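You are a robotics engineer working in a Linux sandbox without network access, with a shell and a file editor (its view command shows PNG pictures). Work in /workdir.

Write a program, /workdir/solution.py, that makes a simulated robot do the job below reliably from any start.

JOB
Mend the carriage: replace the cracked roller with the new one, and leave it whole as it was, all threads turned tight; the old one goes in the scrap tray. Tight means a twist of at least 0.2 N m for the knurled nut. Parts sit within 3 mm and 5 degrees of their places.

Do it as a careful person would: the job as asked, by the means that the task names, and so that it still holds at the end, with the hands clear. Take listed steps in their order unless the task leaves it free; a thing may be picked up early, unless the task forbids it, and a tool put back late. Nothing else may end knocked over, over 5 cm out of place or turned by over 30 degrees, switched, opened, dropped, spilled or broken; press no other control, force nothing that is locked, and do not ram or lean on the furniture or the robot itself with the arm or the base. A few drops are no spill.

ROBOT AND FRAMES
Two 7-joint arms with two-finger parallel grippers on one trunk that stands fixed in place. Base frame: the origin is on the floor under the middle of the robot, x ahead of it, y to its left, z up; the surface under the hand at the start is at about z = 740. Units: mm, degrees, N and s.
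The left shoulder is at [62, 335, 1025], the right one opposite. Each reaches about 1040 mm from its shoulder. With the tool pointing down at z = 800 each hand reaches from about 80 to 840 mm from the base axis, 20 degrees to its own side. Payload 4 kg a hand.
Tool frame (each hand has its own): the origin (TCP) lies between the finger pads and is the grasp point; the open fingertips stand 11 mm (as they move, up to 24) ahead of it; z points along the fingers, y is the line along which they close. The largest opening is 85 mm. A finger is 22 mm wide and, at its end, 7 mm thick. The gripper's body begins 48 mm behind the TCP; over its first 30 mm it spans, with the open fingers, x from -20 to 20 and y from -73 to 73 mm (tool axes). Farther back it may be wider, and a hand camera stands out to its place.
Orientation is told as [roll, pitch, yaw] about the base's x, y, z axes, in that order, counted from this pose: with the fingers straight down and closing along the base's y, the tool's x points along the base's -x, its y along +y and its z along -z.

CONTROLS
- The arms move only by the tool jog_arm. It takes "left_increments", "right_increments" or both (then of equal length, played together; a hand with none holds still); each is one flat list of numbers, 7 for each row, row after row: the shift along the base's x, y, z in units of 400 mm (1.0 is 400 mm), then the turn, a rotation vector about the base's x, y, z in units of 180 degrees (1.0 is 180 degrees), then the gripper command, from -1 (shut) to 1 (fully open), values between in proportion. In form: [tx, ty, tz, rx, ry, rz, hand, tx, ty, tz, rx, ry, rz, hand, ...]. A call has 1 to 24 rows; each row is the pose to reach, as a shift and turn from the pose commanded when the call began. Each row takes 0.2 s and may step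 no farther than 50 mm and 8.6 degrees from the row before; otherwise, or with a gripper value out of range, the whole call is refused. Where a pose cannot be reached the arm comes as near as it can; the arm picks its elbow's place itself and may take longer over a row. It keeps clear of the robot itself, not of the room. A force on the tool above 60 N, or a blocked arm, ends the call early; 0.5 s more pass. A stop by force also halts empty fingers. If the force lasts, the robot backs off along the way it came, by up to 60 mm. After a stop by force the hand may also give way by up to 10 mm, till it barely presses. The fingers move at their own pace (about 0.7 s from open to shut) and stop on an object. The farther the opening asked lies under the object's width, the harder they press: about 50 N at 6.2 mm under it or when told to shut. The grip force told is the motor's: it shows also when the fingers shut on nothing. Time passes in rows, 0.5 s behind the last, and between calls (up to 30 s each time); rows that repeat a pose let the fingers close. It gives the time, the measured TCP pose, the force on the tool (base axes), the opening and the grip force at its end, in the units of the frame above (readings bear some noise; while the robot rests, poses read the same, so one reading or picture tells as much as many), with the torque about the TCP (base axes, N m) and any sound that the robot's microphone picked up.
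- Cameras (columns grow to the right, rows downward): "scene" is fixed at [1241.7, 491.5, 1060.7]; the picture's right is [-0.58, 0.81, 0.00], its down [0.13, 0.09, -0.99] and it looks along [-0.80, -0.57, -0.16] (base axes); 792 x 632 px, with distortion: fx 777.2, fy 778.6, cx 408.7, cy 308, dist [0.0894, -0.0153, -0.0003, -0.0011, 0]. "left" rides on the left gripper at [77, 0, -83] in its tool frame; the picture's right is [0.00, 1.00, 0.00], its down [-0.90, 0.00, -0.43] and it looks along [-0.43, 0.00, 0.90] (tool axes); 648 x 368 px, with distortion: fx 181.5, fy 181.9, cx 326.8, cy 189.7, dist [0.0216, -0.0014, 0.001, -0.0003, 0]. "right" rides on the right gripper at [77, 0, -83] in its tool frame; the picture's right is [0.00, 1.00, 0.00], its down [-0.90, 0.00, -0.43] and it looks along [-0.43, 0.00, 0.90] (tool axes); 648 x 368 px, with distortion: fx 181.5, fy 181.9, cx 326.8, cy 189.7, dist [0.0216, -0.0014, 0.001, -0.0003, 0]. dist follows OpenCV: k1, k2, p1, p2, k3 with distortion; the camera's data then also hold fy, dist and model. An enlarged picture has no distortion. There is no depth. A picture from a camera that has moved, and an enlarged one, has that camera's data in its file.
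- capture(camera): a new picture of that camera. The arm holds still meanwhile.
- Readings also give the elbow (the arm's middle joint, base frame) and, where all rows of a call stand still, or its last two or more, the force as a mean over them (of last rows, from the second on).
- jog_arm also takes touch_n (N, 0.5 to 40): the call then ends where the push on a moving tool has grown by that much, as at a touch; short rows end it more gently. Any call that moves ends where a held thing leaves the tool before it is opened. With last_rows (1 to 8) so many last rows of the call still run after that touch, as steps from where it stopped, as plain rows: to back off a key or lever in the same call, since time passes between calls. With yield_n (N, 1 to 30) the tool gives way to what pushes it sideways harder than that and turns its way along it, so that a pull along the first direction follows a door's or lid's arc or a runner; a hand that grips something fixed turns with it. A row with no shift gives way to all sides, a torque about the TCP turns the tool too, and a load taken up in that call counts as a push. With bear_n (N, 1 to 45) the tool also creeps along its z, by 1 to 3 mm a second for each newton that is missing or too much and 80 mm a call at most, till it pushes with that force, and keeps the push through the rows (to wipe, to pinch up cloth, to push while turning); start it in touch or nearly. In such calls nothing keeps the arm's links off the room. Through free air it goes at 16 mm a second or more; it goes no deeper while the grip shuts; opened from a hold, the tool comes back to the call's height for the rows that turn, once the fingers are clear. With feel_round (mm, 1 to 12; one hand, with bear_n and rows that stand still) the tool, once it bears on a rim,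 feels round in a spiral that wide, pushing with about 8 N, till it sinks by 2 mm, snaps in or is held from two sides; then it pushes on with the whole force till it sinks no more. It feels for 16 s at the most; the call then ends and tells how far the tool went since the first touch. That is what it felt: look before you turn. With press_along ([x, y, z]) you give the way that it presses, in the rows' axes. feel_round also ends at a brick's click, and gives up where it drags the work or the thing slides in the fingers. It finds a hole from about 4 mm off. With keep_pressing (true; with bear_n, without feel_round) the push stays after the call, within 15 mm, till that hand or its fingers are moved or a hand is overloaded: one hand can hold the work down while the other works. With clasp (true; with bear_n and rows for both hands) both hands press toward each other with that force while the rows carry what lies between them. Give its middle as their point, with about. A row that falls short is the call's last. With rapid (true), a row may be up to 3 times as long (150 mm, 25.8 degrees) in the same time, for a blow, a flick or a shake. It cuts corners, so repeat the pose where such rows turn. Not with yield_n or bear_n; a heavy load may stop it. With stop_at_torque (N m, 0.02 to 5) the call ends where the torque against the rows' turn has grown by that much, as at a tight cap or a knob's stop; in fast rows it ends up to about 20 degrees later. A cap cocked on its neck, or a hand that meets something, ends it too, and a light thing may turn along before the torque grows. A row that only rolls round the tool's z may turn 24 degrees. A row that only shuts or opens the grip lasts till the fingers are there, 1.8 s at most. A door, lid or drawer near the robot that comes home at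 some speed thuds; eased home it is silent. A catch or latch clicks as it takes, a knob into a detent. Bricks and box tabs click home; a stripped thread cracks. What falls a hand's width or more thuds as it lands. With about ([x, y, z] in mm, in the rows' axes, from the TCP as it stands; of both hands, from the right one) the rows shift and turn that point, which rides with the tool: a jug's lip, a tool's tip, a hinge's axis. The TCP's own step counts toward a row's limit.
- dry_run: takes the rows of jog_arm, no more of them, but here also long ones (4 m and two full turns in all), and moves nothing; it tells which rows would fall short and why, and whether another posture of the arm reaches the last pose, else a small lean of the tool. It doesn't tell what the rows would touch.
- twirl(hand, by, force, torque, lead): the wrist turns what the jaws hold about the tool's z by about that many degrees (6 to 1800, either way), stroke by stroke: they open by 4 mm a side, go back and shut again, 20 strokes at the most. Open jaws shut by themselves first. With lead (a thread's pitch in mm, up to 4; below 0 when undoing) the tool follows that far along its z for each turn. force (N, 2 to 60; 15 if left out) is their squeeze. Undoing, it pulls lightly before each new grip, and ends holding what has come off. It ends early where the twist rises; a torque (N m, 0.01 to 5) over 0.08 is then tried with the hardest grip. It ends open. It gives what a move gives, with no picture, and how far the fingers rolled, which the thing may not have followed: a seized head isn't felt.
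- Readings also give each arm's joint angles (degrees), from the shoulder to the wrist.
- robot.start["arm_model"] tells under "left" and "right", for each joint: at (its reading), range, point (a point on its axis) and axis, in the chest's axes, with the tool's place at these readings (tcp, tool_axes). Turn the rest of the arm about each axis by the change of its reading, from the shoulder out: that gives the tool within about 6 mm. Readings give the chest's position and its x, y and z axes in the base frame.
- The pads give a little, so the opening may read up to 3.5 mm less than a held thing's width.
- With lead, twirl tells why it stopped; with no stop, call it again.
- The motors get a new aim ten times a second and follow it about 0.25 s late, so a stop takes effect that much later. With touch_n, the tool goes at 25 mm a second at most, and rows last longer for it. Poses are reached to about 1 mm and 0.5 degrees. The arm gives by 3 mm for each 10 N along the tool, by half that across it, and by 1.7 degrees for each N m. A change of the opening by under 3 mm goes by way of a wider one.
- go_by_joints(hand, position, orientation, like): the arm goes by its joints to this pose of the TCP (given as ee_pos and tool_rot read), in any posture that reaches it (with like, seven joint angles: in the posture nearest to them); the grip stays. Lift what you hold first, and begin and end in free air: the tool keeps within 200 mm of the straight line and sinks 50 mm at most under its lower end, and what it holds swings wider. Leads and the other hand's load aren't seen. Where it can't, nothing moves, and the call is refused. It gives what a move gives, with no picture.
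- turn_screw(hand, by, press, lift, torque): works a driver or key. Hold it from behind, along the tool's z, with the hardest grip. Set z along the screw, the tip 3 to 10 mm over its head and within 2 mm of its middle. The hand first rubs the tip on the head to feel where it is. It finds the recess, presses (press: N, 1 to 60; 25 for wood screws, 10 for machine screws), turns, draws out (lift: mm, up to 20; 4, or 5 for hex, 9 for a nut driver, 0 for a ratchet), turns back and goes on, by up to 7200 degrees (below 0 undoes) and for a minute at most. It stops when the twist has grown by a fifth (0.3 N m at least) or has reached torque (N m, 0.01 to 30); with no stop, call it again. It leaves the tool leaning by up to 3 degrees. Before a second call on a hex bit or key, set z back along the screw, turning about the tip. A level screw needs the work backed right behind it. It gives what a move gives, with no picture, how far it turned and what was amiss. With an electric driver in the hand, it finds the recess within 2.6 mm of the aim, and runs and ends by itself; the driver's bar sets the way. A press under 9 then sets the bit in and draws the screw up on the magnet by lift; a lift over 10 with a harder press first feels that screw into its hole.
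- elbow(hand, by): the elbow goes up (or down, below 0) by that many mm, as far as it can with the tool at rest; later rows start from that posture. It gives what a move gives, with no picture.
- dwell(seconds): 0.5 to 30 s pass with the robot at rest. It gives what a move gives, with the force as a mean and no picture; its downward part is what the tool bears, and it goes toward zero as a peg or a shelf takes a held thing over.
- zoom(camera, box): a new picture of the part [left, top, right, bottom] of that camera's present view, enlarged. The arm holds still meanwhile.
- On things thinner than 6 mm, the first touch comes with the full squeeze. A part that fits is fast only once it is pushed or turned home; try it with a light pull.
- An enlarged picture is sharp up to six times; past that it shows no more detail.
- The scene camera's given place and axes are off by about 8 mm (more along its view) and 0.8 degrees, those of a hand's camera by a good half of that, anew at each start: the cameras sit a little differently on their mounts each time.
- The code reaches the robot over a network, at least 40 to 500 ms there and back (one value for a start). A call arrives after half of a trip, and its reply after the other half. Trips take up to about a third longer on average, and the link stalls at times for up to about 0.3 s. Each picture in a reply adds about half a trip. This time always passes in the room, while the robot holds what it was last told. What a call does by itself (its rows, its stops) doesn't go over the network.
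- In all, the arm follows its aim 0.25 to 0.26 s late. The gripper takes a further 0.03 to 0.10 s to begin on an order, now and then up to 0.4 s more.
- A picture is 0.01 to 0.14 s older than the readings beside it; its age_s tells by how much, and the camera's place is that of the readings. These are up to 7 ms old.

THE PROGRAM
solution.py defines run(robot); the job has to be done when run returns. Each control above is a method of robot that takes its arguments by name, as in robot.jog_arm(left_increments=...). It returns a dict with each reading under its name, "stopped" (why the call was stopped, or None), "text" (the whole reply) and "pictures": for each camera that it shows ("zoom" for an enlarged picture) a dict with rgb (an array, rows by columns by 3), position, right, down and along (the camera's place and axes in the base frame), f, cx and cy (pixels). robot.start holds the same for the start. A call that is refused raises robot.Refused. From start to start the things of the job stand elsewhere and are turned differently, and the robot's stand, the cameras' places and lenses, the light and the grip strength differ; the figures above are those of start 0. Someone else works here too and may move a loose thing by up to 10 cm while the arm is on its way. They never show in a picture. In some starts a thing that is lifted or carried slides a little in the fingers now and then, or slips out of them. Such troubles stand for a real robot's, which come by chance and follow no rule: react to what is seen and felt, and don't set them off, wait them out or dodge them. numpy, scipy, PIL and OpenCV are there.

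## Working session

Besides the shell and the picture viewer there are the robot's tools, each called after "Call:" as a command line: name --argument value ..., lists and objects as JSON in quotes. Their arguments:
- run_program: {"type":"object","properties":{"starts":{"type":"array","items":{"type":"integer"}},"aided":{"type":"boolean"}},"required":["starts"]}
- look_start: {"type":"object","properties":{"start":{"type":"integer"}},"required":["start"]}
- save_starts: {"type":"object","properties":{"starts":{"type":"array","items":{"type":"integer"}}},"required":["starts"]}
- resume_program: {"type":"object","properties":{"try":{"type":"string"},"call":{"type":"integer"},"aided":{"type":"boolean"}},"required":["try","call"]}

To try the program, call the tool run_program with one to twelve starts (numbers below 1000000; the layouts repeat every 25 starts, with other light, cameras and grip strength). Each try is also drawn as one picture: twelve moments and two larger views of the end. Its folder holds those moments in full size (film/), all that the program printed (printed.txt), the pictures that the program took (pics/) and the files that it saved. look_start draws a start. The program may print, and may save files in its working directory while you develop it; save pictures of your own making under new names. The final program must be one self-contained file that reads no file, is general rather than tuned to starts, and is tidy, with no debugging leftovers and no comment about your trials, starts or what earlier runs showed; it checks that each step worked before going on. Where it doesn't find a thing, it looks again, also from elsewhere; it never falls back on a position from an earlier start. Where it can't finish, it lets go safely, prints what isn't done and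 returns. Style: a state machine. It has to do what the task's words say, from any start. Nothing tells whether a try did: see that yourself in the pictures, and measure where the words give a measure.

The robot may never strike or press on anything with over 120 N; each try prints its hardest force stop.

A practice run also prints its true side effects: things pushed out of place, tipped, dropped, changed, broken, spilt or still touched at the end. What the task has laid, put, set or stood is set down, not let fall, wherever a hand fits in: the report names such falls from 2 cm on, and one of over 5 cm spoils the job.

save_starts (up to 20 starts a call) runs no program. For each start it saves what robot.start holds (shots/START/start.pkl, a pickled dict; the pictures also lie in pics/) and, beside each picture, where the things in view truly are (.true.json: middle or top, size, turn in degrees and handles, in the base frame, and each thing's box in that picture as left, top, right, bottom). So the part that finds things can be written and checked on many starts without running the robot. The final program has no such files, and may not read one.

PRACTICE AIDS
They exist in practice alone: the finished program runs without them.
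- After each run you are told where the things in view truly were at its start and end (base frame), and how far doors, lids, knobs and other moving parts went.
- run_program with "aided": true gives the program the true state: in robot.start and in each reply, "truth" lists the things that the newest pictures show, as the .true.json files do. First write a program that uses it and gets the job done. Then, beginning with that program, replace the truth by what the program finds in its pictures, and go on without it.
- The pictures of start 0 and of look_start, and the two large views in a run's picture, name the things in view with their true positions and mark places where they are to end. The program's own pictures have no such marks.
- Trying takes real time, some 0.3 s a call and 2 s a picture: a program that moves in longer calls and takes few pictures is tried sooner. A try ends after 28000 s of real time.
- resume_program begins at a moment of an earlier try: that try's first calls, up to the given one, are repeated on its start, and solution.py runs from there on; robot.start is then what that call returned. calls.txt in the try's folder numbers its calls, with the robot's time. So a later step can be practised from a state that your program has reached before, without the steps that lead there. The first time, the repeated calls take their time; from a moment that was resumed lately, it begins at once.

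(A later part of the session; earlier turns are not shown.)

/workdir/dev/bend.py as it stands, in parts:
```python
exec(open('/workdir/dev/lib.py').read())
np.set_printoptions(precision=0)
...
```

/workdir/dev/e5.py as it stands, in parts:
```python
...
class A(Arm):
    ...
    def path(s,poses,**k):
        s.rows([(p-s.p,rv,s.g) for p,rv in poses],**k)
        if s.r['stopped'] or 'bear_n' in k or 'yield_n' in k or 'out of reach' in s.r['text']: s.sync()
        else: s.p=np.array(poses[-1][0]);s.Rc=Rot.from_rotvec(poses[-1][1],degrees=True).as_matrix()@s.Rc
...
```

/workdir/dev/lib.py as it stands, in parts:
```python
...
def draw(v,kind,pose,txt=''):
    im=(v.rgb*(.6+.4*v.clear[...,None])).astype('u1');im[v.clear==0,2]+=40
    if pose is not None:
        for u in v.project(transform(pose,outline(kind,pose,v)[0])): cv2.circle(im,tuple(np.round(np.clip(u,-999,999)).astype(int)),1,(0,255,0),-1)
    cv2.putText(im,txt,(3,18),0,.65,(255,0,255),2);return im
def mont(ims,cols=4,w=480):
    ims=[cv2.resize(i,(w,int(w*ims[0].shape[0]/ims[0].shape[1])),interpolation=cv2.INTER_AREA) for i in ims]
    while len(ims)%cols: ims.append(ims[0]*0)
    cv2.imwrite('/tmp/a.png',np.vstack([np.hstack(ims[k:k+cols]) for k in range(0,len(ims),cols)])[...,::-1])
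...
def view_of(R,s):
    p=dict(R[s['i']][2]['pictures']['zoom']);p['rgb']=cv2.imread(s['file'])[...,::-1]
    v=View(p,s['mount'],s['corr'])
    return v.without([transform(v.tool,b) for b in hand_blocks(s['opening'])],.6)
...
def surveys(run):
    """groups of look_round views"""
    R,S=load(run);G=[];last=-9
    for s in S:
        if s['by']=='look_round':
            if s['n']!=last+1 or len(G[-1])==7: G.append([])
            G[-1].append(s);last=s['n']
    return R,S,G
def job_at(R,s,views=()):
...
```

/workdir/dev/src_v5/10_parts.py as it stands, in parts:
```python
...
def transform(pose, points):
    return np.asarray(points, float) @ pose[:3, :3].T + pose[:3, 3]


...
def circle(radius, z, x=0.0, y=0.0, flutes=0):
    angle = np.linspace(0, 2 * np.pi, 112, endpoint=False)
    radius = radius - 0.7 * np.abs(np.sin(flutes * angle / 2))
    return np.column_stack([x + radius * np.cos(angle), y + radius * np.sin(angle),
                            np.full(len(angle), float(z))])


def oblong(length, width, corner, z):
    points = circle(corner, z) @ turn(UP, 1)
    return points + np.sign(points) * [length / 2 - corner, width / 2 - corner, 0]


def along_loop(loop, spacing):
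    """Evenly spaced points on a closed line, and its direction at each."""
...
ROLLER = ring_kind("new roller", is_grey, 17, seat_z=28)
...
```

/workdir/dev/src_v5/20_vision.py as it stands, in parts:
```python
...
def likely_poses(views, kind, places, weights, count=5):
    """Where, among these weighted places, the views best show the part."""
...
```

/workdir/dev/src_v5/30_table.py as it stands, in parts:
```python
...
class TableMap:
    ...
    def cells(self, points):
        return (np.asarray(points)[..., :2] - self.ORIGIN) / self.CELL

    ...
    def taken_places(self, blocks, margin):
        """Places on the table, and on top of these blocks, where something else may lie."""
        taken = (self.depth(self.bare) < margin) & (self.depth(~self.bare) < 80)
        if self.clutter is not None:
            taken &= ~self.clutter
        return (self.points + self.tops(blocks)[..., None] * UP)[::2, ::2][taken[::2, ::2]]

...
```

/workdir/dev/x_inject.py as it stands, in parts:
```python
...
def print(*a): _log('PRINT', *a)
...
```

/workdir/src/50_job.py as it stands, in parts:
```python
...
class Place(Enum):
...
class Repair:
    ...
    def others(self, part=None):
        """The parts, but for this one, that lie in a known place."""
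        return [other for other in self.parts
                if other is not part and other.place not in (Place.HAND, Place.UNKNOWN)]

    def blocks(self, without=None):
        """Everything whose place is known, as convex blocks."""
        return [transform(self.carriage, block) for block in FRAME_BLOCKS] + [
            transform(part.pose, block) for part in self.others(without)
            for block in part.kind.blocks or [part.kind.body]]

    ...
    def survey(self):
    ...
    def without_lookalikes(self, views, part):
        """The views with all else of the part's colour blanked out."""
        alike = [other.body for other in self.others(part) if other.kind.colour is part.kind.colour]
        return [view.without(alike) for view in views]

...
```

Call:
run_program --starts '[12,13,14,15,16,17,18,19,20,21,22,23]' --aided true

```text
start 12: the program ran to its end; ended at 65 s after 38 calls; force stops 0; side effects: none; picture: runs/028_start12/film.png
truly, at the start (base frame, mm): roller middle [811.0, -201.0, 747.0], turned 144.0 degrees; brass collar middle [668.0, -130.0, 789.0], turned -180.0 degrees; roller middle [572.0, -130.0, 775.0], turned -180.0 degrees; brass collar middle [572.0, -130.0, 789.0], turned -180.0 degrees; roller middle [668.0, -184.0, 775.0], turned -180.0 degrees; roller middle [572.0, -184.0, 775.0], turned -180.0 degrees; brass collar middle [572.0, -184.0, 789.0], turned -180.0 degrees; carriage cover middle [620.0, -157.0, 804.0], turned -180.0 degrees; belt clamp middle [620.0, -157.0, 817.0], turned -180.0 degrees; knurled nut middle [647.0, -157.0, 830.0], turned -180.0 degrees; thread cap middle [647.0, -157.0, 852.0], turned -180.0 degrees; knurled nut middle [593.0, -157.0, 830.0], turned -180.0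 degrees; thread cap middle [593.0, -157.0, 852.0], turned -180.0 degrees; cracked roller middle [668.0, -130.0, 775.0], turned -180.0 degrees; scrap tray top [338.0, -81.0, 744.0], turned 147.0 degrees; leaflet middle [524.0, -386.0, 873.0], turned 165.0 degrees
truly, at the end (base frame, mm): roller middle [811.0, -201.0, 747.0], turned 144.0 degrees; brass collar middle [668.0, -130.0, 789.0], turned -180.0 degrees; roller middle [572.0, -130.0, 775.0], turned -180.0 degrees; brass collar middle [572.0, -130.0, 789.0], turned -180.0 degrees; roller middle [668.0, -184.0, 775.0], turned -180.0 degrees; brass collar middle [668.0, -184.0, 789.0], turned -180.0 degrees; roller middle [572.0, -184.0, 775.0], turned -180.0 degrees; brass collar middle [572.0, -184.0, 789.0], turned -180.0 degrees; carriage cover middle [620.0, -157.0, 804.0], turned -180.0 degrees; belt clamp middle [620.0, -157.0, 817.0], turned -180.0 degrees; knurled nut middle [647.0, -157.0, 830.0], turned -180.0 degrees; thread cap middle [647.0, -157.0, 852.0], turned -180.0 degrees; knurled nut middle [593.0, -157.0, 830.0], turned -180.0 degrees; thread cap middle [593.0, -157.0, 852.0], turned -180.0 degrees; cracked roller middle [668.0, -130.0, 775.0], turned -180.0 degrees; scrap tray top [338.0, -81.0, 744.0], turned 147.0 degrees

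start 13: the program ran to its end; ended at 76 s after 37 calls; force stops 0; side effects: none; picture: runs/028_start13/film.png
truly, at the start (base frame, mm): roller middle [470.0, 28.0, 747.0], turned -145.0 degrees; brass collar middle [668.0, -30.0, 789.0], turned -180.0 degrees; roller middle [572.0, -30.0, 775.0], turned -180.0 degrees; brass collar middle [572.0, -30.0, 789.0], turned -180.0 degrees; roller middle [668.0, -84.0, 775.0], turned -180.0 degrees; brass collar middle [668.0, -84.0, 789.0], turned -180.0 degrees; roller middle [572.0, -84.0, 775.0], turned -180.0 degrees; brass collar middle [572.0, -84.0, 789.0], turned -180.0 degrees; carriage cover middle [620.0, -57.0, 804.0], turned -180.0 degrees; belt clamp middle [620.0, -57.0, 817.0], turned -180.0 degrees; knurled nut middle [647.0, -57.0, 830.0], turned -180.0 degrees; thread cap middle [647.0, -57.0, 852.0], turned -180.0 degrees; knurled nut middle [593.0, -57.0, 830.0], turned -180.0 degrees; thread cap middle [593.0, -57.0, 852.0], turned -180.0 degrees; cracked roller middle [668.0, -30.0, 775.0], turned -180.0 degrees; scrap tray top [395.0, -88.0, 744.0], turned -139.0 degrees
truly, at the end (base frame, mm): roller middle [470.0, 28.0, 747.0], turned -145.0 degrees; brass collar middle [668.0, -30.0, 789.0], turned -180.0 degrees; roller middle [572.0, -30.0, 775.0], turned -180.0 degrees; brass collar middle [572.0, -30.0, 789.0], turned -180.0 degrees; roller middle [668.0, -84.0, 775.0], turned -180.0 degrees; brass collar middle [668.0, -84.0, 789.0], turned -180.0 degrees; roller middle [572.0, -84.0, 775.0], turned -180.0 degrees; carriage cover middle [620.0, -57.0, 804.0], turned -180.0 degrees; belt clamp middle [620.0, -57.0, 817.0], turned -180.0 degrees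; knurled nut middle [647.0, -57.0, 830.0], turned -180.0 degrees; thread cap middle [647.0, -57.0, 852.0], turned -180.0 degrees; knurled nut middle [593.0, -57.0, 830.0], turned -180.0 degrees; thread cap middle [593.0, -57.0, 852.0], turned -180.0 degrees; cracked roller middle [668.0, -30.0, 775.0], turned -180.0 degrees; scrap tray top [395.0, -88.0, 744.0], turned -139.0 degrees; tennis ball middle [783.0, -108.0, 777.0], turned 160.0 degrees

start 14: the program ran to its end; ended at 78 s after 37 calls; force stops 0; side effects: none; picture: runs/028_start14/film.png
truly, at the start (base frame, mm): roller middle [672.0, 40.0, 747.0], turned -25.0 degrees; brass collar middle [668.0, -80.0, 789.0], turned -180.0 degrees; roller middle [572.0, -80.0, 775.0], turned -180.0 degrees; brass collar middle [572.0, -80.0, 789.0], turned -180.0 degrees; roller middle [668.0, -134.0, 775.0], turned -180.0 degrees; brass collar middle [668.0, -134.0, 789.0], turned -180.0 degrees; roller middle [572.0, -134.0, 775.0], turned -180.0 degrees; brass collar middle [572.0, -134.0, 789.0], turned -180.0 degrees; carriage cover middle [620.0, -107.0, 804.0], turned -180.0 degrees; belt clamp middle [620.0, -107.0, 817.0], turned -180.0 degrees; knurled nut middle [647.0, -107.0, 830.0], turned -180.0 degrees; thread cap middle [647.0, -107.0, 852.0], turned -180.0 degrees; knurled nut middle [593.0, -107.0, 830.0], turned -180.0 degrees; thread cap middle [593.0, -107.0, 852.0], turned -180.0 degrees; cracked roller middle [668.0, -80.0, 775.0], turned -180.0 degrees; scrap tray top [416.0, -104.0, 744.0], turned -144.0 degrees
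truly, at the end (base frame, mm): roller middle [672.0, 40.0, 747.0], turned -25.0 degrees; brass collar middle [668.0, -80.0, 789.0], turned -180.0 degrees; roller middle [572.0, -80.0, 775.0], turned -180.0 degrees; brass collar middle [572.0, -80.0, 789.0], turned -180.0 degrees; roller middle [668.0, -134.0, 775.0], turned -180.0 degrees; brass collar middle [668.0, -134.0, 789.0], turned -180.0 degrees; roller middle [572.0, -134.0, 775.0], turned -180.0 degrees; carriage cover middle [620.0, -107.0, 804.0], turned -180.0 degrees; belt clamp middle [620.0, -107.0, 817.0], turned -180.0 degrees; knurled nut middle [647.0, -107.0, 830.0], turned -180.0 degrees; thread cap middle [647.0, -107.0, 852.0], turned -180.0 degrees; knurled nut middle [593.0, -107.0, 830.0], turned -180.0 degrees; thread cap middle [593.0, -107.0, 852.0], turned -180.0 degrees; cracked roller middle [668.0, -80.0, 775.0], turned -180.0 degrees; scrap tray top [416.0, -104.0, 744.0], turned -144.0 degrees; tennis ball middle [786.0, -133.0, 777.0], turned -174.0 degrees

start 15: the program ran to its end; ended at 77 s after 37 calls; force stops 0; side effects: none; picture: runs/028_start15/film.png
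truly, at the start (base frame, mm): roller middle [517.0, 61.0, 747.0], turned -50.0 degrees; brass collar middle [668.0, -80.0, 789.0], turned -180.0 degrees; roller middle [572.0, -80.0, 775.0], turned -180.0 degrees; brass collar middle [572.0, -80.0, 789.0], turned -180.0 degrees; roller middle [668.0, -134.0, 775.0], turned -180.0 degrees; brass collar middle [668.0, -134.0, 789.0], turned -180.0 degrees; roller middle [572.0, -134.0, 775.0], turned -180.0 degrees; brass collar middle [572.0, -134.0, 789.0], turned -180.0 degrees; carriage cover middle [620.0, -107.0, 804.0], turned -180.0 degrees; belt clamp middle [620.0, -107.0, 817.0], turned -180.0 degrees; knurled nut middle [647.0, -107.0, 830.0], turned -180.0 degrees; thread cap middle [647.0, -107.0, 852.0], turned -180.0 degrees; knurled nut middle [593.0, -107.0, 830.0], turned -180.0 degrees; thread cap middle [593.0, -107.0, 852.0], turned -180.0 degrees; cracked roller middle [668.0, -80.0, 775.0], turned -180.0 degrees; scrap tray top [416.0, -40.0, 744.0], turned -158.0 degrees
truly, at the end (base frame, mm): roller middle [517.0, 61.0, 747.0], turned -50.0 degrees; brass collar middle [668.0, -80.0, 789.0], turned -180.0 degrees; roller middle [572.0, -80.0, 775.0], turned -180.0 degrees; brass collar middle [572.0, -80.0, 789.0], turned -180.0 degrees; roller middle [668.0, -134.0, 775.0], turned -180.0 degrees; brass collar middle [668.0, -134.0, 789.0], turned -180.0 degrees; roller middle [572.0, -134.0, 775.0], turned -180.0 degrees; carriage cover middle [620.0, -107.0, 804.0], turned -180.0 degrees; belt clamp middle [620.0, -107.0, 817.0], turned -180.0 degrees; knurled nut middle [647.0, -107.0, 830.0], turned -180.0 degrees; thread cap middle [647.0, -107.0, 852.0], turned -180.0 degrees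; knurled nut middle [593.0, -107.0, 830.0], turned -180.0 degrees; thread cap middle [593.0, -107.0, 852.0], turned -180.0 degrees; cracked roller middle [668.0, -80.0, 775.0], turned -180.0 degrees; scrap tray top [416.0, -40.0, 744.0], turned -158.0 degrees; leaflet middle [532.0, -326.0, 873.0], turned -164.0 degrees

start 16: the program ran to its end; ended at 78 s after 37 calls; force stops 0; side effects: none; picture: runs/028_start16/film.png
truly, at the start (base frame, mm): roller middle [774.0, -14.0, 747.0], turned -2.0 degrees; brass collar middle [668.0, -30.0, 789.0], turned 180.0 degrees; roller middle [572.0, -30.0, 775.0], turned -180.0 degrees; brass collar middle [572.0, -30.0, 789.0], turned 180.0 degrees; roller middle [668.0, -84.0, 775.0], turned -180.0 degrees; brass collar middle [668.0, -84.0, 789.0], turned 180.0 degrees; roller middle [572.0, -84.0, 775.0], turned -180.0 degrees; brass collar middle [572.0, -84.0, 789.0], turned 180.0 degrees; carriage cover middle [620.0, -57.0, 804.0], turned -180.0 degrees; belt clamp middle [620.0, -57.0, 817.0], turned -180.0 degrees; knurled nut middle [647.0, -57.0, 830.0], turned -180.0 degrees; thread cap middle [647.0, -57.0, 852.0], turned -180.0 degrees; knurled nut middle [593.0, -57.0, 830.0], turned 180.0 degrees; thread cap middle [593.0, -57.0, 852.0], turned -180.0 degrees; cracked roller middle [668.0, -30.0, 775.0], turned -180.0 degrees; scrap tray top [439.0, -51.0, 744.0], turned 161.0 degrees
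truly, at the end (base frame, mm): roller middle [774.0, -14.0, 747.0], turned -2.0 degrees; brass collar middle [668.0, -30.0, 789.0], turned 180.0 degrees; roller middle [572.0, -30.0, 775.0], turned -180.0 degrees; brass collar middle [572.0, -30.0, 789.0], turned 180.0 degrees; roller middle [668.0, -84.0, 775.0], turned -180.0 degrees; brass collar middle [668.0, -84.0, 789.0], turned 180.0 degrees; roller middle [572.0, -84.0, 775.0], turned -180.0 degrees; carriage cover middle [620.0, -57.0, 804.0], turned -180.0 degrees; belt clamp middle [620.0, -57.0, 817.0], turned -180.0 degrees; knurled nut middle [647.0, -57.0, 830.0], turned -180.0 degrees; thread cap middle [647.0, -57.0, 852.0], turned -180.0 degrees; knurled nut middle [593.0, -57.0, 830.0], turned 180.0 degrees; thread cap middle [593.0, -57.0, 852.0], turned -180.0 degrees; cracked roller middle [668.0, -30.0, 775.0], turned -180.0 degrees; scrap tray top [439.0, -51.0, 744.0], turned 161.0 degrees; scrap tray middle [439.0, -51.0, 755.0], turned 161.0 degrees

start 17: the program ran to its end; ended at 78 s after 38 calls; force stops 0; side effects: none; picture: runs/028_start17/film.png
truly, at the start (base frame, mm): roller middle [568.0, 28.0, 747.0], turned -59.0 degrees; brass collar middle [668.0, -80.0, 789.0], turned -180.0 degrees; roller middle [572.0, -80.0, 775.0], turned -180.0 degrees; brass collar middle [572.0, -80.0, 789.0], turned -180.0 degrees; roller middle [668.0, -134.0, 775.0], turned -180.0 degrees; brass collar middle [668.0, -134.0, 789.0], turned -180.0 degrees; roller middle [572.0, -134.0, 775.0], turned -180.0 degrees; brass collar middle [572.0, -134.0, 789.0], turned -180.0 degrees; carriage cover middle [620.0, -107.0, 804.0], turned -180.0 degrees; belt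 clamp middle [620.0, -107.0, 817.0], turned -180.0 degrees; knurled nut middle [647.0, -107.0, 830.0], turned -180.0 degrees; thread cap middle [647.0, -107.0, 852.0], turned -180.0 degrees; knurled nut middle [593.0, -107.0, 830.0], turned -180.0 degrees; thread cap middle [593.0, -107.0, 852.0], turned -180.0 degrees; cracked roller middle [668.0, -80.0, 775.0], turned -180.0 degrees; scrap tray top [323.0, -81.0, 744.0], turned -153.0 degrees
truly, at the end (base frame, mm): roller middle [568.0, 28.0, 747.0], turned -59.0 degrees; brass collar middle [668.0, -80.0, 789.0], turned -180.0 degrees; roller middle [572.0, -80.0, 775.0], turned -180.0 degrees; brass collar middle [572.0, -80.0, 789.0], turned -180.0 degrees; roller middle [668.0, -134.0, 775.0], turned -180.0 degrees; brass collar middle [668.0, -134.0, 789.0], turned -180.0 degrees; roller middle [572.0, -134.0, 775.0], turned -180.0 degrees; carriage cover middle [620.0, -107.0, 804.0], turned -180.0 degrees; belt clamp middle [620.0, -107.0, 817.0], turned -180.0 degrees; knurled nut middle [647.0, -107.0, 830.0], turned -180.0 degrees; thread cap middle [647.0, -107.0, 852.0], turned -180.0 degrees; knurled nut middle [593.0, -107.0, 830.0], turned -180.0 degrees; thread cap middle [593.0, -107.0, 852.0], turned -180.0 degrees; cracked roller middle [668.0, -80.0, 775.0], turned -180.0 degrees; scrap tray top [323.0, -81.0, 744.0], turned -153.0 degrees; tennis ball middle [846.0, -137.0, 777.0], turned -164.0 degrees

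start 18: the program ran to its end; ended at 76 s after 37 calls; force stops 0; side effects: none; picture: runs/028_start18/film.png
truly, at the start (base frame, mm): roller middle [831.0, 157.0, 747.0], turned -162.0 degrees; brass collar middle [668.0, -30.0, 789.0], turned -180.0 degrees; roller middle [572.0, -30.0, 775.0], turned -180.0 degrees; brass collar middle [572.0, -30.0, 789.0], turned -180.0 degrees; roller middle [668.0, -84.0, 775.0], turned -180.0 degrees; brass collar middle [668.0, -84.0, 789.0], turned -180.0 degrees; roller middle [572.0, -84.0, 775.0], turned -180.0 degrees; brass collar middle [572.0, -84.0, 789.0], turned -180.0 degrees; carriage cover middle [620.0, -57.0, 804.0], turned -180.0 degrees; belt clamp middle [620.0, -57.0, 817.0], turned -180.0 degrees; knurled nut middle [647.0, -57.0, 830.0], turned -180.0 degrees; thread cap middle [647.0, -57.0, 852.0], turned -180.0 degrees; knurled nut middle [593.0, -57.0, 830.0], turned -180.0 degrees; thread cap middle [593.0, -57.0, 852.0], turned -180.0 degrees; cracked roller middle [668.0, -30.0, 775.0], turned -180.0 degrees; scrap tray top [405.0, -22.0, 744.0], turned -161.0 degrees
truly, at the end (base frame, mm): roller middle [831.0, 157.0, 747.0], turned -162.0 degrees; brass collar middle [668.0, -30.0, 789.0], turned -180.0 degrees; roller middle [572.0, -30.0, 775.0], turned -180.0 degrees; brass collar middle [572.0, -30.0, 789.0], turned -180.0 degrees; roller middle [668.0, -84.0, 775.0], turned -180.0 degrees; brass collar middle [668.0, -84.0, 789.0], turned -180.0 degrees; roller middle [572.0, -84.0, 775.0], turned -180.0 degrees; carriage cover middle [620.0, -57.0, 804.0], turned -180.0 degrees; belt clamp middle [620.0, -57.0, 817.0], turned -180.0 degrees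; knurled nut middle [647.0, -57.0, 830.0], turned -180.0 degrees; thread cap middle [647.0, -57.0, 852.0], turned -180.0 degrees; knurled nut middle [593.0, -57.0, 830.0], turned -180.0 degrees; thread cap middle [593.0, -57.0, 852.0], turned -180.0 degrees; cracked roller middle [668.0, -30.0, 775.0], turned -180.0 degrees; scrap tray top [405.0, -22.0, 744.0], turned -161.0 degrees; scrap tray middle [405.0, -22.0, 755.0], turned -161.0 degrees

start 19: the program ran to its end; ended at 67 s after 38 calls; force stops 0; side effects: none; picture: runs/028_start19/film.png
truly, at the start (base frame, mm): roller middle [762.0, 39.0, 747.0], turned -180.0 degrees; brass collar middle [668.0, -30.0, 789.0], turned 180.0 degrees; roller middle [572.0, -30.0, 775.0], turned -180.0 degrees; brass collar middle [572.0, -30.0, 789.0], turned 180.0 degrees; roller middle [668.0, -84.0, 775.0], turned -180.0 degrees; brass collar middle [668.0, -84.0, 789.0], turned 180.0 degrees; roller middle [572.0, -84.0, 775.0], turned -180.0 degrees; brass collar middle [572.0, -84.0, 789.0], turned 180.0 degrees; carriage cover middle [620.0, -57.0, 804.0], turned -180.0 degrees; belt clamp middle [620.0, -57.0, 817.0], turned -180.0 degrees; knurled nut middle [647.0, -57.0, 830.0], turned -180.0 degrees; thread cap middle [647.0, -57.0, 852.0], turned -180.0 degrees; knurled nut middle [593.0, -57.0, 830.0], turned 180.0 degrees; thread cap middle [593.0, -57.0, 852.0], turned -180.0 degrees; cracked roller middle [668.0, -30.0, 775.0], turned -180.0 degrees; scrap tray top [441.0, -11.0, 744.0], turned 166.0 degrees
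truly, at the end (base frame, mm): roller middle [762.0, 39.0, 747.0], turned -180.0 degrees; brass collar middle [668.0, -30.0, 789.0], turned 180.0 degrees; roller middle [572.0, -30.0, 775.0], turned -180.0 degrees; brass collar middle [572.0, -30.0, 789.0], turned 180.0 degrees; roller middle [668.0, -84.0, 775.0], turned -180.0 degrees; brass collar middle [668.0, -84.0, 789.0], turned 180.0 degrees; roller middle [572.0, -84.0, 775.0], turned -180.0 degrees; carriage cover middle [620.0, -57.0, 804.0], turned -180.0 degrees; belt clamp middle [620.0, -57.0, 817.0], turned -180.0 degrees; knurled nut middle [647.0, -57.0, 830.0], turned -180.0 degrees; thread cap middle [647.0, -57.0, 852.0], turned -180.0 degrees; knurled nut middle [593.0, -57.0, 830.0], turned 180.0 degrees; thread cap middle [593.0, -57.0, 852.0], turned -180.0 degrees; cracked roller middle [668.0, -30.0, 775.0], turned -180.0 degrees; scrap tray top [441.0, -11.0, 744.0], turned 166.0 degrees; scrap tray middle [441.0, -11.0, 755.0], turned 166.0 degrees

start 20: the program ran to its end; ended at 70 s after 37 calls; force stops 0; side effects: none; picture: runs/028_start20/film.png
truly, at the start (base frame, mm): roller middle [863.0, 160.0, 747.0], turned 59.0 degrees; brass collar middle [718.0, -80.0, 789.0], turned -180.0 degrees; roller middle [622.0, -80.0, 775.0], turned -180.0 degrees; brass collar middle [622.0, -80.0, 789.0], turned -180.0 degrees; roller middle [718.0, -134.0, 775.0], turned -180.0 degrees; roller middle [622.0, -134.0, 775.0], turned -180.0 degrees; brass collar middle [622.0, -134.0, 789.0], turned -180.0 degrees; carriage cover middle [670.0, -107.0, 804.0], turned -180.0 degrees; belt clamp middle [670.0, -107.0, 817.0], turned -180.0 degrees; knurled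 nut middle [697.0, -107.0, 830.0], turned -180.0 degrees; thread cap middle [697.0, -107.0, 852.0], turned -180.0 degrees; knurled nut middle [643.0, -107.0, 830.0], turned -180.0 degrees; thread cap middle [643.0, -107.0, 852.0], turned -180.0 degrees; cracked roller middle [718.0, -80.0, 775.0], turned -180.0 degrees; scrap tray top [378.0, -125.0, 744.0], turned -179.0 degrees; scrap tray middle [378.0, -125.0, 755.0], turned -179.0 degrees
truly, at the end (base frame, mm): roller middle [863.0, 160.0, 747.0], turned 59.0 degrees; brass collar middle [718.0, -80.0, 789.0], turned -180.0 degrees; roller middle [622.0, -80.0, 775.0], turned -180.0 degrees; brass collar middle [622.0, -80.0, 789.0], turned -180.0 degrees; roller middle [718.0, -134.0, 775.0], turned -180.0 degrees; brass collar middle [718.0, -134.0, 789.0], turned -180.0 degrees; roller middle [622.0, -134.0, 775.0], turned -180.0 degrees; brass collar middle [622.0, -134.0, 789.0], turned -180.0 degrees; carriage cover middle [670.0, -107.0, 804.0], turned -180.0 degrees; belt clamp middle [670.0, -107.0, 817.0], turned -180.0 degrees; knurled nut middle [697.0, -107.0, 830.0], turned -180.0 degrees; thread cap middle [697.0, -107.0, 852.0], turned -180.0 degrees; knurled nut middle [643.0, -107.0, 830.0], turned -180.0 degrees; thread cap middle [643.0, -107.0, 852.0], turned -180.0 degrees; cracked roller middle [718.0, -80.0, 775.0], turned -180.0 degrees; scrap tray top [378.0, -125.0, 744.0], turned -179.0 degrees

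start 21: the program ran to its end; ended at 75 s after 37 calls; force stops 0; side effects: none; picture: runs/028_start21/film.png
truly, at the start (base frame, mm): roller middle [730.0, 1.0, 747.0], turned 165.0 degrees; brass collar middle [668.0, -30.0, 789.0], turned -180.0 degrees; roller middle [572.0, -30.0, 775.0], turned -180.0 degrees; brass collar middle [572.0, -30.0, 789.0], turned -180.0 degrees; roller middle [668.0, -84.0, 775.0], turned -180.0 degrees; brass collar middle [668.0, -84.0, 789.0], turned -180.0 degrees; roller middle [572.0, -84.0, 775.0], turned -180.0 degrees; brass collar middle [572.0, -84.0, 789.0], turned -180.0 degrees; carriage cover middle [620.0, -57.0, 804.0], turned -180.0 degrees; belt clamp middle [620.0, -57.0, 817.0], turned -180.0 degrees; knurled nut middle [647.0, -57.0, 830.0], turned -180.0 degrees; thread cap middle [647.0, -57.0, 852.0], turned -180.0 degrees; knurled nut middle [593.0, -57.0, 830.0], turned -180.0 degrees; thread cap middle [593.0, -57.0, 852.0], turned -180.0 degrees; cracked roller middle [668.0, -30.0, 775.0], turned -180.0 degrees; scrap tray top [407.0, -38.0, 744.0], turned -147.0 degrees
truly, at the end (base frame, mm): roller middle [730.0, 1.0, 747.0], turned 165.0 degrees; brass collar middle [668.0, -30.0, 789.0], turned -180.0 degrees; roller middle [572.0, -30.0, 775.0], turned -180.0 degrees; brass collar middle [572.0, -30.0, 789.0], turned -180.0 degrees; roller middle [668.0, -84.0, 775.0], turned -180.0 degrees; brass collar middle [668.0, -84.0, 789.0], turned -180.0 degrees; roller middle [572.0, -84.0, 775.0], turned -180.0 degrees; carriage cover middle [620.0, -57.0, 804.0], turned -180.0 degrees; belt clamp middle [620.0, -57.0, 817.0], turned -180.0 degrees; knurled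 nut middle [647.0, -57.0, 830.0], turned -180.0 degrees; thread cap middle [647.0, -57.0, 852.0], turned -180.0 degrees; knurled nut middle [593.0, -57.0, 830.0], turned -180.0 degrees; thread cap middle [593.0, -57.0, 852.0], turned -180.0 degrees; cracked roller middle [668.0, -30.0, 775.0], turned -180.0 degrees; scrap tray top [407.0, -38.0, 744.0], turned -147.0 degrees; tennis ball middle [844.0, -46.0, 777.0], turned -147.0 degrees

start 22: the program ran to its end; ended at 78 s after 37 calls; force stops 0; side effects: none; picture: runs/028_start22/film.png
truly, at the start (base frame, mm): roller middle [864.0, 45.0, 747.0], turned -42.0 degrees; roller middle [572.0, -130.0, 775.0], turned -180.0 degrees; brass collar middle [572.0, -130.0, 789.0], turned -180.0 degrees; roller middle [668.0, -184.0, 775.0], turned -180.0 degrees; roller middle [572.0, -184.0, 775.0], turned -180.0 degrees; brass collar middle [572.0, -184.0, 789.0], turned -180.0 degrees; carriage cover middle [620.0, -157.0, 804.0], turned -180.0 degrees; belt clamp middle [620.0, -157.0, 817.0], turned -180.0 degrees; knurled nut middle [647.0, -157.0, 830.0], turned -180.0 degrees; thread cap middle [647.0, -157.0, 852.0], turned -180.0 degrees; knurled nut middle [593.0, -157.0, 830.0], turned -180.0 degrees; thread cap middle [593.0, -157.0, 852.0], turned -180.0 degrees; cracked roller middle [668.0, -130.0, 775.0], turned -180.0 degrees; scrap tray top [288.0, -115.0, 744.0], turned -162.0 degrees; leaflet middle [525.0, -387.0, 873.0], turned -161.0 degrees; scrap tray middle [288.0, -115.0, 755.0], turned -162.0 degrees
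truly, at the end (base frame, mm): roller middle [864.0, 45.0, 747.0], turned -42.0 degrees; roller middle [572.0, -130.0, 775.0], turned -180.0 degrees; brass collar middle [572.0, -130.0, 789.0], turned -180.0 degrees; roller middle [668.0, -184.0, 775.0], turned -180.0 degrees; roller middle [572.0, -184.0, 775.0], turned -180.0 degrees; brass collar middle [572.0, -184.0, 789.0], turned -180.0 degrees; carriage cover middle [620.0, -157.0, 804.0], turned -180.0 degrees; belt clamp middle [620.0, -157.0, 817.0], turned -180.0 degrees; knurled nut middle [647.0, -157.0, 830.0], turned -180.0 degrees; thread cap middle [647.0, -157.0, 852.0], turned -180.0 degrees; knurled nut middle [593.0, -157.0, 830.0], turned -180.0 degrees; thread cap middle [593.0, -157.0, 852.0], turned -180.0 degrees; cracked roller middle [668.0, -130.0, 775.0], turned -180.0 degrees; scrap tray top [288.0, -115.0, 744.0], turned -162.0 degrees; leaflet middle [525.0, -387.0, 873.0], turned -161.0 degrees; tennis ball middle [879.0, -387.0, 777.0], turned -154.0 degrees

start 23: the program ran to its end; ended at 69 s after 38 calls; force stops 0; side effects: none; picture: runs/028_start23/film.png
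truly, at the start (base frame, mm): roller middle [780.0, -219.0, 747.0], turned 41.0 degrees; brass collar middle [668.0, -130.0, 789.0], turned 180.0 degrees; roller middle [572.0, -130.0, 775.0], turned -180.0 degrees; brass collar middle [572.0, -130.0, 789.0], turned 180.0 degrees; roller middle [668.0, -184.0, 775.0], turned -180.0 degrees; brass collar middle [668.0, -184.0, 789.0], turned 180.0 degrees; roller middle [572.0, -184.0, 775.0], turned -180.0 degrees; brass collar middle [572.0, -184.0, 789.0], turned 180.0 degrees; carriage cover middle [620.0, -157.0, 804.0], turned -180.0 degrees; belt clamp middle [620.0, -157.0, 817.0], turned -180.0 degrees; knurled nut middle [647.0, -157.0, 830.0], turned -180.0 degrees; thread cap middle [647.0, -157.0, 852.0], turned -180.0 degrees; knurled nut middle [593.0, -157.0, 830.0], turned 180.0 degrees; thread cap middle [593.0, -157.0, 852.0], turned -180.0 degrees; cracked roller middle [668.0, -130.0, 775.0], turned -180.0 degrees; scrap tray top [280.0, -110.0, 744.0], turned -169.0 degrees
truly, at the end (base frame, mm): roller middle [780.0, -219.0, 747.0], turned 41.0 degrees; brass collar middle [668.0, -130.0, 789.0], turned 180.0 degrees; roller middle [572.0, -130.0, 775.0], turned -180.0 degrees; brass collar middle [572.0, -130.0, 789.0], turned 180.0 degrees; roller middle [668.0, -184.0, 775.0], turned -180.0 degrees; brass collar middle [668.0, -184.0, 789.0], turned 180.0 degrees; roller middle [572.0, -184.0, 775.0], turned -180.0 degrees; carriage cover middle [620.0, -157.0, 804.0], turned -180.0 degrees; belt clamp middle [620.0, -157.0, 817.0], turned -180.0 degrees; knurled nut middle [647.0, -157.0, 830.0], turned -180.0 degrees; thread cap middle [647.0, -157.0, 852.0], turned -180.0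 degrees; knurled nut middle [593.0, -157.0, 830.0], turned 180.0 degrees; thread cap middle [593.0, -157.0, 852.0], turned -180.0 degrees; cracked roller middle [668.0, -130.0, 775.0], turned -180.0 degrees; scrap tray top [280.0, -110.0, 744.0], turned -169.0 degrees; leaflet middle [503.0, -361.0, 873.0], turned -168.0 degrees
```

```bash
cd /workdir; nproc; cat > dev/s1.py <<'EOF'
exec(open('/workdir/dev/lib.py').read())
run=sys.argv[1]
R,S,G=surveys(run)
s=[x for x in S if x['parts']][0]
views=[view_of(R,dict(x,corr=s['corr'])) for x in G[0]]
j=job_at(R,s,views)
tr=[t for t in R[0][2]['truth'] if t['name']=='roller' and t['centre'][2]<750][0]
tray=[t for t in R[0][2]['truth'] if t['name']=='scrap tray'][0]
print(tr,tray)
surroundings, _ = along_loop(oblong(290, 180, 70, 0), 6)
j.table.survey(j.views, transform(j.carriage, surroundings))
part=j.parts[-1]
places = j.table.taken_places(j.blocks(), margin=part.kind.radius / 3)
print(len(places), np.linalg.norm(places[:,:2]-tr['centre'][:2],axis=1).min())
g=likely_poses(j.without_lookalikes(j.views, part), part.kind, places, 1, count=12)
for p in g: print(p[:3,3], np.linalg.norm(p[:2,3]-tr['centre'][:2]))
m=np.dstack([j.table.bare*200]*3).astype('u1')
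for c in j.table.cells(places).astype(int): m[c[1],c[0]]=(255,0,0)
m=np.ascontiguousarray(m)
for k,p in enumerate(g): cv2.putText(m,str(k),tuple(j.table.cells(p[:3,3]).astype(int)),0,.5,(0,255,0),2)
cv2.circle(m,tuple(j.table.cells(np.array(tr['centre'])).astype(int)),12,(0,0,255),1)
cv2.imwrite('/tmp/b.png',cv2.resize(m[...,::-1],None,fx=1.6,fy=1.6))
mont([draw(v,ROLLER,None) for v in j.without_lookalikes(j.views, part)],3,640)
EOF
python3 dev/s1.py 028_start22
```

```text
2
{'name': 'roller', 'centre': [864.0, 45.0, 747.0], 'size': [34.0, 34.0, 14.0], 'yaw': -42.0, 'tilt': 0, 'foot_top_z': [740.0, 754.0]} {'name': 'scrap tray', 'top': [288.0, -115.0, 744.0], 'size': [104.0, 79.0], 'yaw': -162.0}
20962 1.0
[ 460.   -320.    740.02] 544.4639565664563
[ 504.   -320.    740.02] 512.6646077115134
[1084.   -132.    740.02] 282.36324123369883
[ 480.   -328.    740.02] 535.3363428724039
[ 520.   -328.    740.02] 507.41009055792335
[ 392.   -352.    740.02] 616.7600830144571
[ 496.   -296.    740.02] 501.70210284590195
[ 536.   -160.    762.02] 386.79322641432077
[ 500.   -356.    740.02] 541.569016839036
[ 496.   -336.    740.02] 529.7027468307107
[ 408.   -360.    740.02] 609.8860549315749
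[ 520.   -280.    740.02] 473.2451795845363
```

View /tmp/a.png

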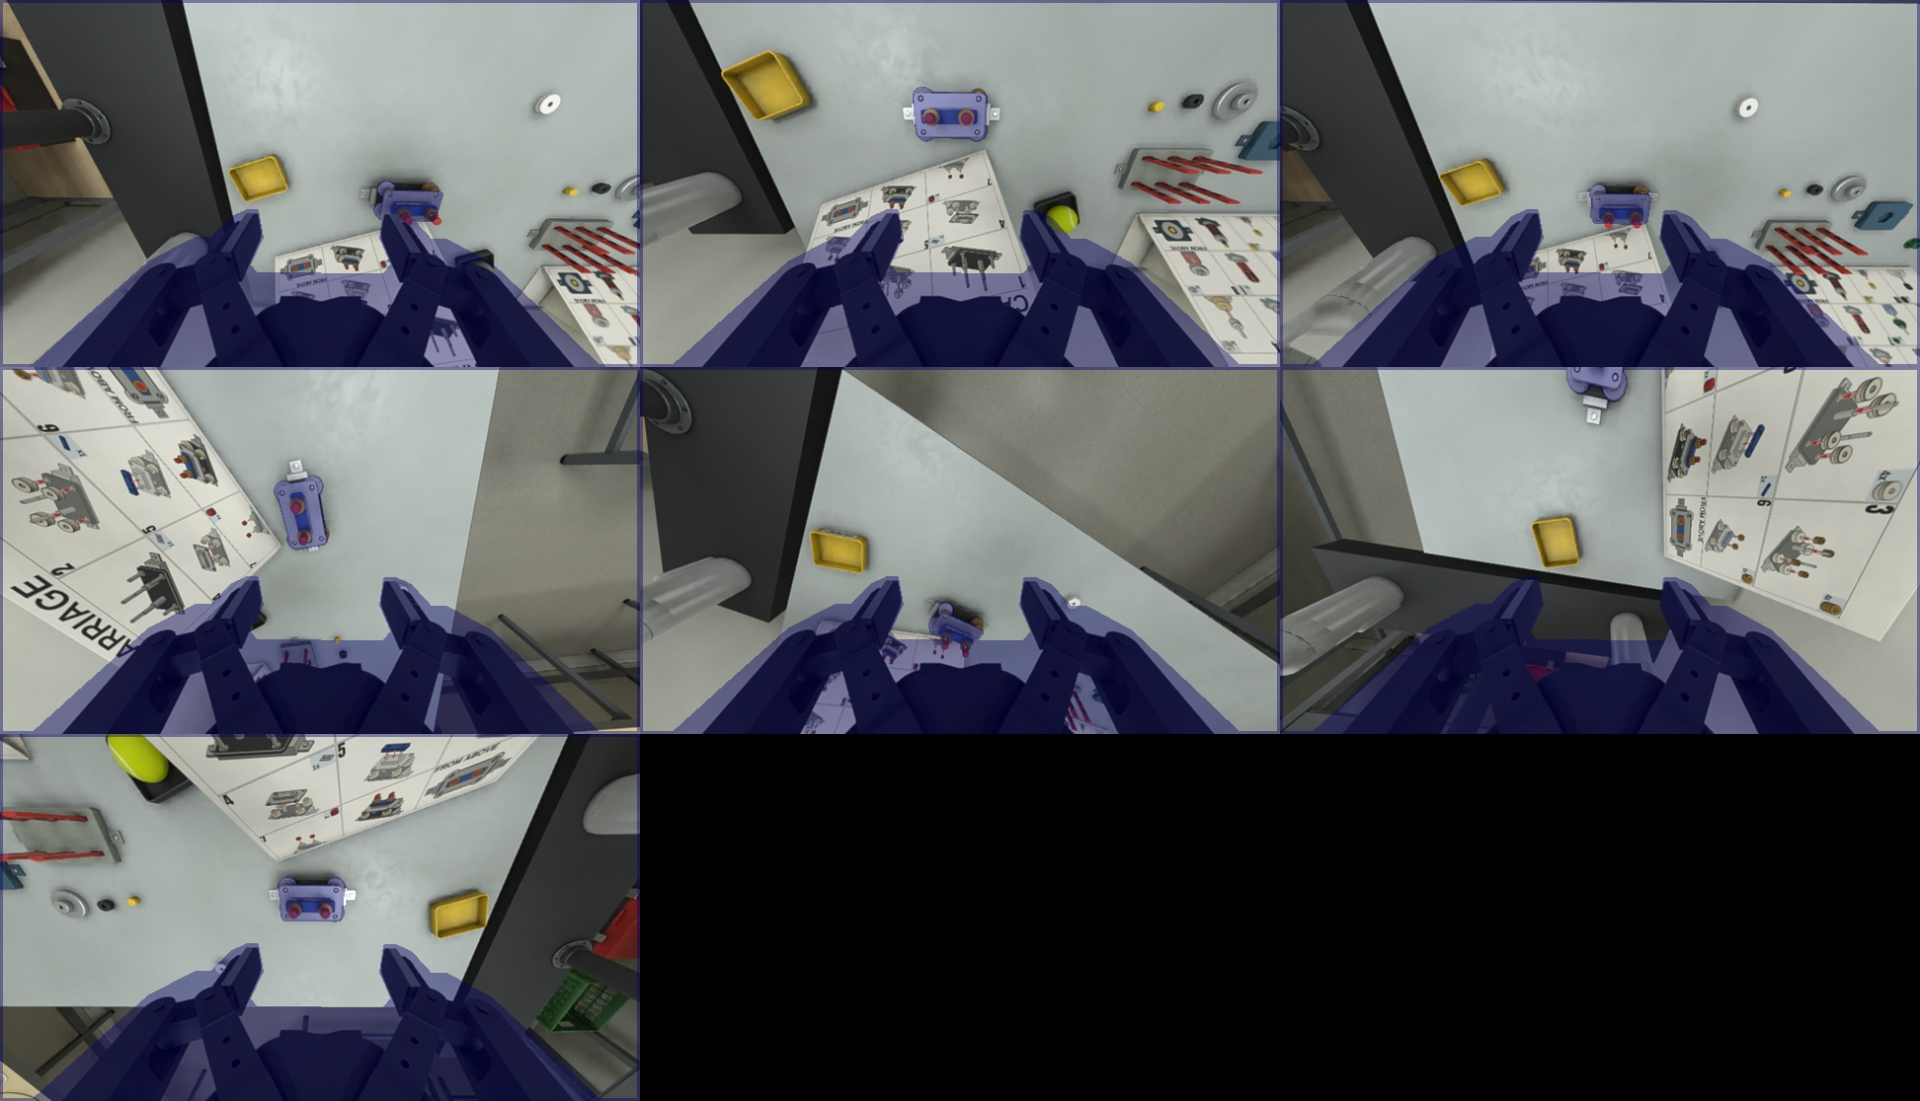

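View /tmp/b.png

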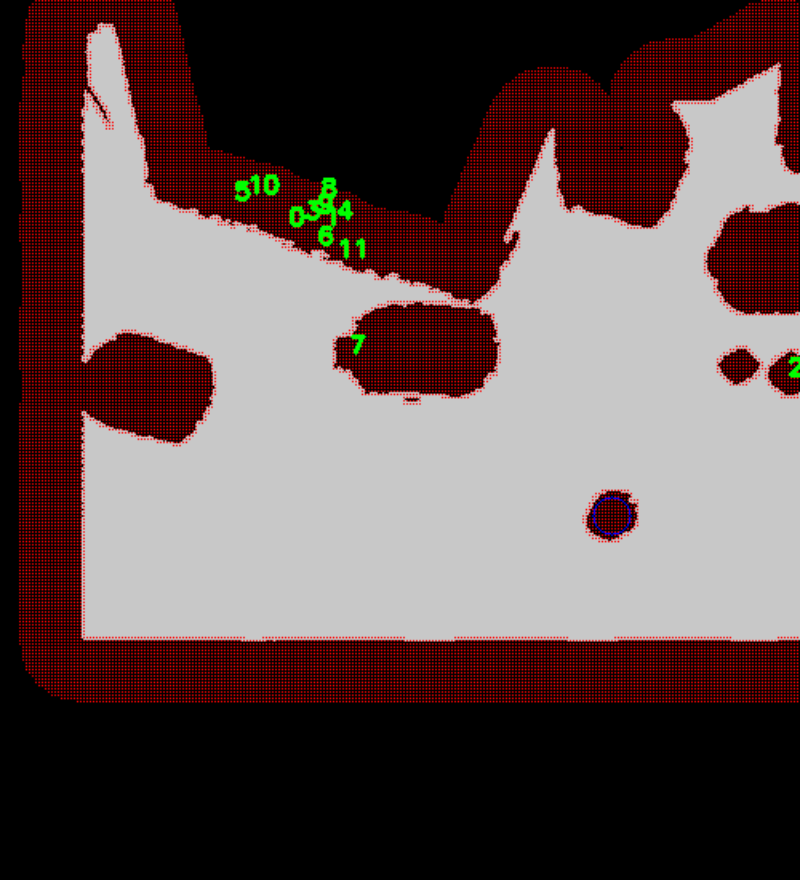

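```bash
cd /workdir && cat > dev/s2.py <<'EOF'
exec(open('/workdir/dev/lib.py').read())
import os
def cases(pats):
    for d in sorted(sum((glob.glob('/workdir/runs/'+p+'*') for p in pats),[])):
        run=d.split('/')[-1]
        if not os.path.exists(d+'/states.pkl'): continue
        R,S,G=surveys(run)
        for gi,g in enumerate(G):
            s=g[-1]
            if not s['parts']:
                s=next((x for x in S if x['n']>g[-1]['n'] and x['parts']),None)
                if s is None or (gi+1<len(G) and G[gi+1][0]['n']<s['n']): continue
            if any('file' not in x for x in g): continue
            T={}
            for x in g:
                for t in R[x['i']][2].get('truth',[]):
                    c=np.array(t.get('centre',t.get('top')));T[(t['name'],tuple(np.round(c[:2]/4)))]=t
            yield run,gi,R,s,g,list(T.values())
def target(j,part,T):
    c=[t for t in T if t['name']==TN[part.kind.name]]
    known=[transform(o.pose,o.kind.middle) for o in j.others(part) if o.kind is part.kind]
    c=[t for t in c if all(np.linalg.norm(np.array(t.get('centre',t.get('top')))-k)>8 for k in known)]
    return c
if __name__=='__main__':
  for run,gi,R,s,g,T in cases(sys.argv[1:]):
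    j=job_at(R,s)
    print(run,gi,len(g),[(p.kind.name,[(t.get('centre',t.get('top')),t.get('tilt')) for t in target(j,p,T)]) for p in j.parts if p.place is Place.UNKNOWN])
EOF
python3 dev/s2.py 017 018 019 020 021 022 023 024 025 028 > /tmp/cases.txt; wc -l /tmp/cases.txt; cut -c1-3 /tmp/cases.txt | uniq -c; grep 023_ /tmp/cases.txt | cut -c1-200 | head -40
```

```text
326 /tmp/cases.txt
     32 017
      4 020
    103 021
     80 022
     73 023
     18 024
      4 025
     12 028
023_start158 0 3 [('scrap tray', [([277.0, -108.0, 744.0], None)]), ('new roller', [([656.0, -126.0, 747.0], 0)])]
023_start158 1 7 [('thread cap', [([601.0, 40.0, 748.0], 0)])]
023_start158 2 7 [('knurled nut', [([458.0, -19.0, 753.0], 90)])]
023_start158 3 7 [('knurled nut', [([647.0, 58.0, 748.0], 180)])]
023_start158 4 7 [('knurled nut', [([529.0, 75.0, 748.0], 180)])]
023_start158 5 7 [('knurled nut', [([533.0, 90.0, 753.0], 90)])]
023_start158 6 7 [('knurled nut', [([533.0, 90.0, 753.0], 90)])]
023_start158 7 7 [('belt clamp', [([622.0, -28.0, 812.0], 91)])]
023_start158 8 7 [('belt clamp', [([609.0, 6.0, 745.0], 0)])]
023_start158 9 7 [('cracked roller', [([358.0, -69.0, 747.0], 0)])]
023_start158 10 7 [('cover', [([617.0, 64.0, 757.0], 16)])]
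023_start158 11 7 [('belt clamp', [([610.0, 39.0, 745.0], 0)])]
023_start158 12 7 [('thread cap', [([648.0, -3.0, 748.0], 0), ([598.0, 94.0, 748.0], 0)])]
023_start158 13 7 [('thread cap', [([648.0, -3.0, 748.0], 0)])]
023_start158 14 7 [('thread cap', [([598.0, 76.0, 748.0], 0)])]
023_start160 0 3 [('scrap tray', [([427.0, -150.0, 744.0], None)]), ('new roller', [([552.0, -173.0, 747.0], 0)])]
023_start160 1 7 [('thread cap', [([575.0, 6.0, 748.0], 0)])]
023_start160 2 7 [('thread cap', [([551.0, -42.0, 748.0], 180)])]
023_start160 3 7 [('knurled nut', [([550.0, 43.0, 753.0], 90)])]
023_start160 4 7 [('belt clamp', [([659.0, -13.0, 745.0], 0)])]
023_start160 5 7 [('cover', [([597.0, 89.0, 748.0], 0)])]
023_start160 6 7 [('cracked roller', [([440.0, -137.0, 751.0], 0)])]
023_start160 7 7 [('thread cap', [([650.0, -13.0, 748.0], 0)])]
023_start160 8 7 [('thread cap', [([591.0, -16.0, 748.0], 0)])]
023_start161 0 3 [('scrap tray', [([405.0, -11.0, 744.0], None)]), ('new roller', [([845.0, -100.0, 747.0], 0)])]
023_start161 1 7 [('belt clamp', [([566.0, -28.0, 745.0], 0)])]
023_start161 2 7 [('cover', [([618.0, 3.0, 754.0], 11)])]
023_start161 3 7 [('brass collar', [([668.0, -80.0, 789.0], 0)])]
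023_start161 4 7 [('cracked roller', [([710.0, -24.0, 747.0], 0)])]
023_start161 5 7 [('new roller', [([842.0, -102.0, 747.0], 0)])]
023_start161 6 7 [('brass collar', [([695.0, -24.0, 747.0], 0)])]
023_start161 7 7 [('cover', [([618.0, -33.0, 760.0], 159)])]
023_start161 8 7 [('belt clamp', [([565.0, -28.0, 745.0], 0)]), ('cover', [([618.0, -33.0, 760.0], 159)])]
023_start161 9 7 [('belt clamp', [([565.0, -28.0, 745.0], 0)]), ('cover', [([618.0, -33.0, 760.0], 159)])]
023_start161 10 7 [('belt clamp', [([565.0, -28.0, 745.0], 0)]), ('cover', [([618.0, -33.0, 760.0], 159)])]
023_start175 0 3 [('scrap tray', [([432.0, 37.0, 744.0], None)]), ('new roller', [([822.0, -137.0, 747.0], 0)])]
023_start175 1 7 [('knurled nut', [([490.0, -80.0, 753.0], 90)])]
023_start175 2 7 [('knurled nut', [([591.0, 11.0, 748.0], 0)])]
023_start175 3 7 [('cover', [([519.0, 151.0, 748.0], 0)])]
023_start175 4 7 [('brass collar', [([719.0, -19.0, 747.0], 0)])]
```

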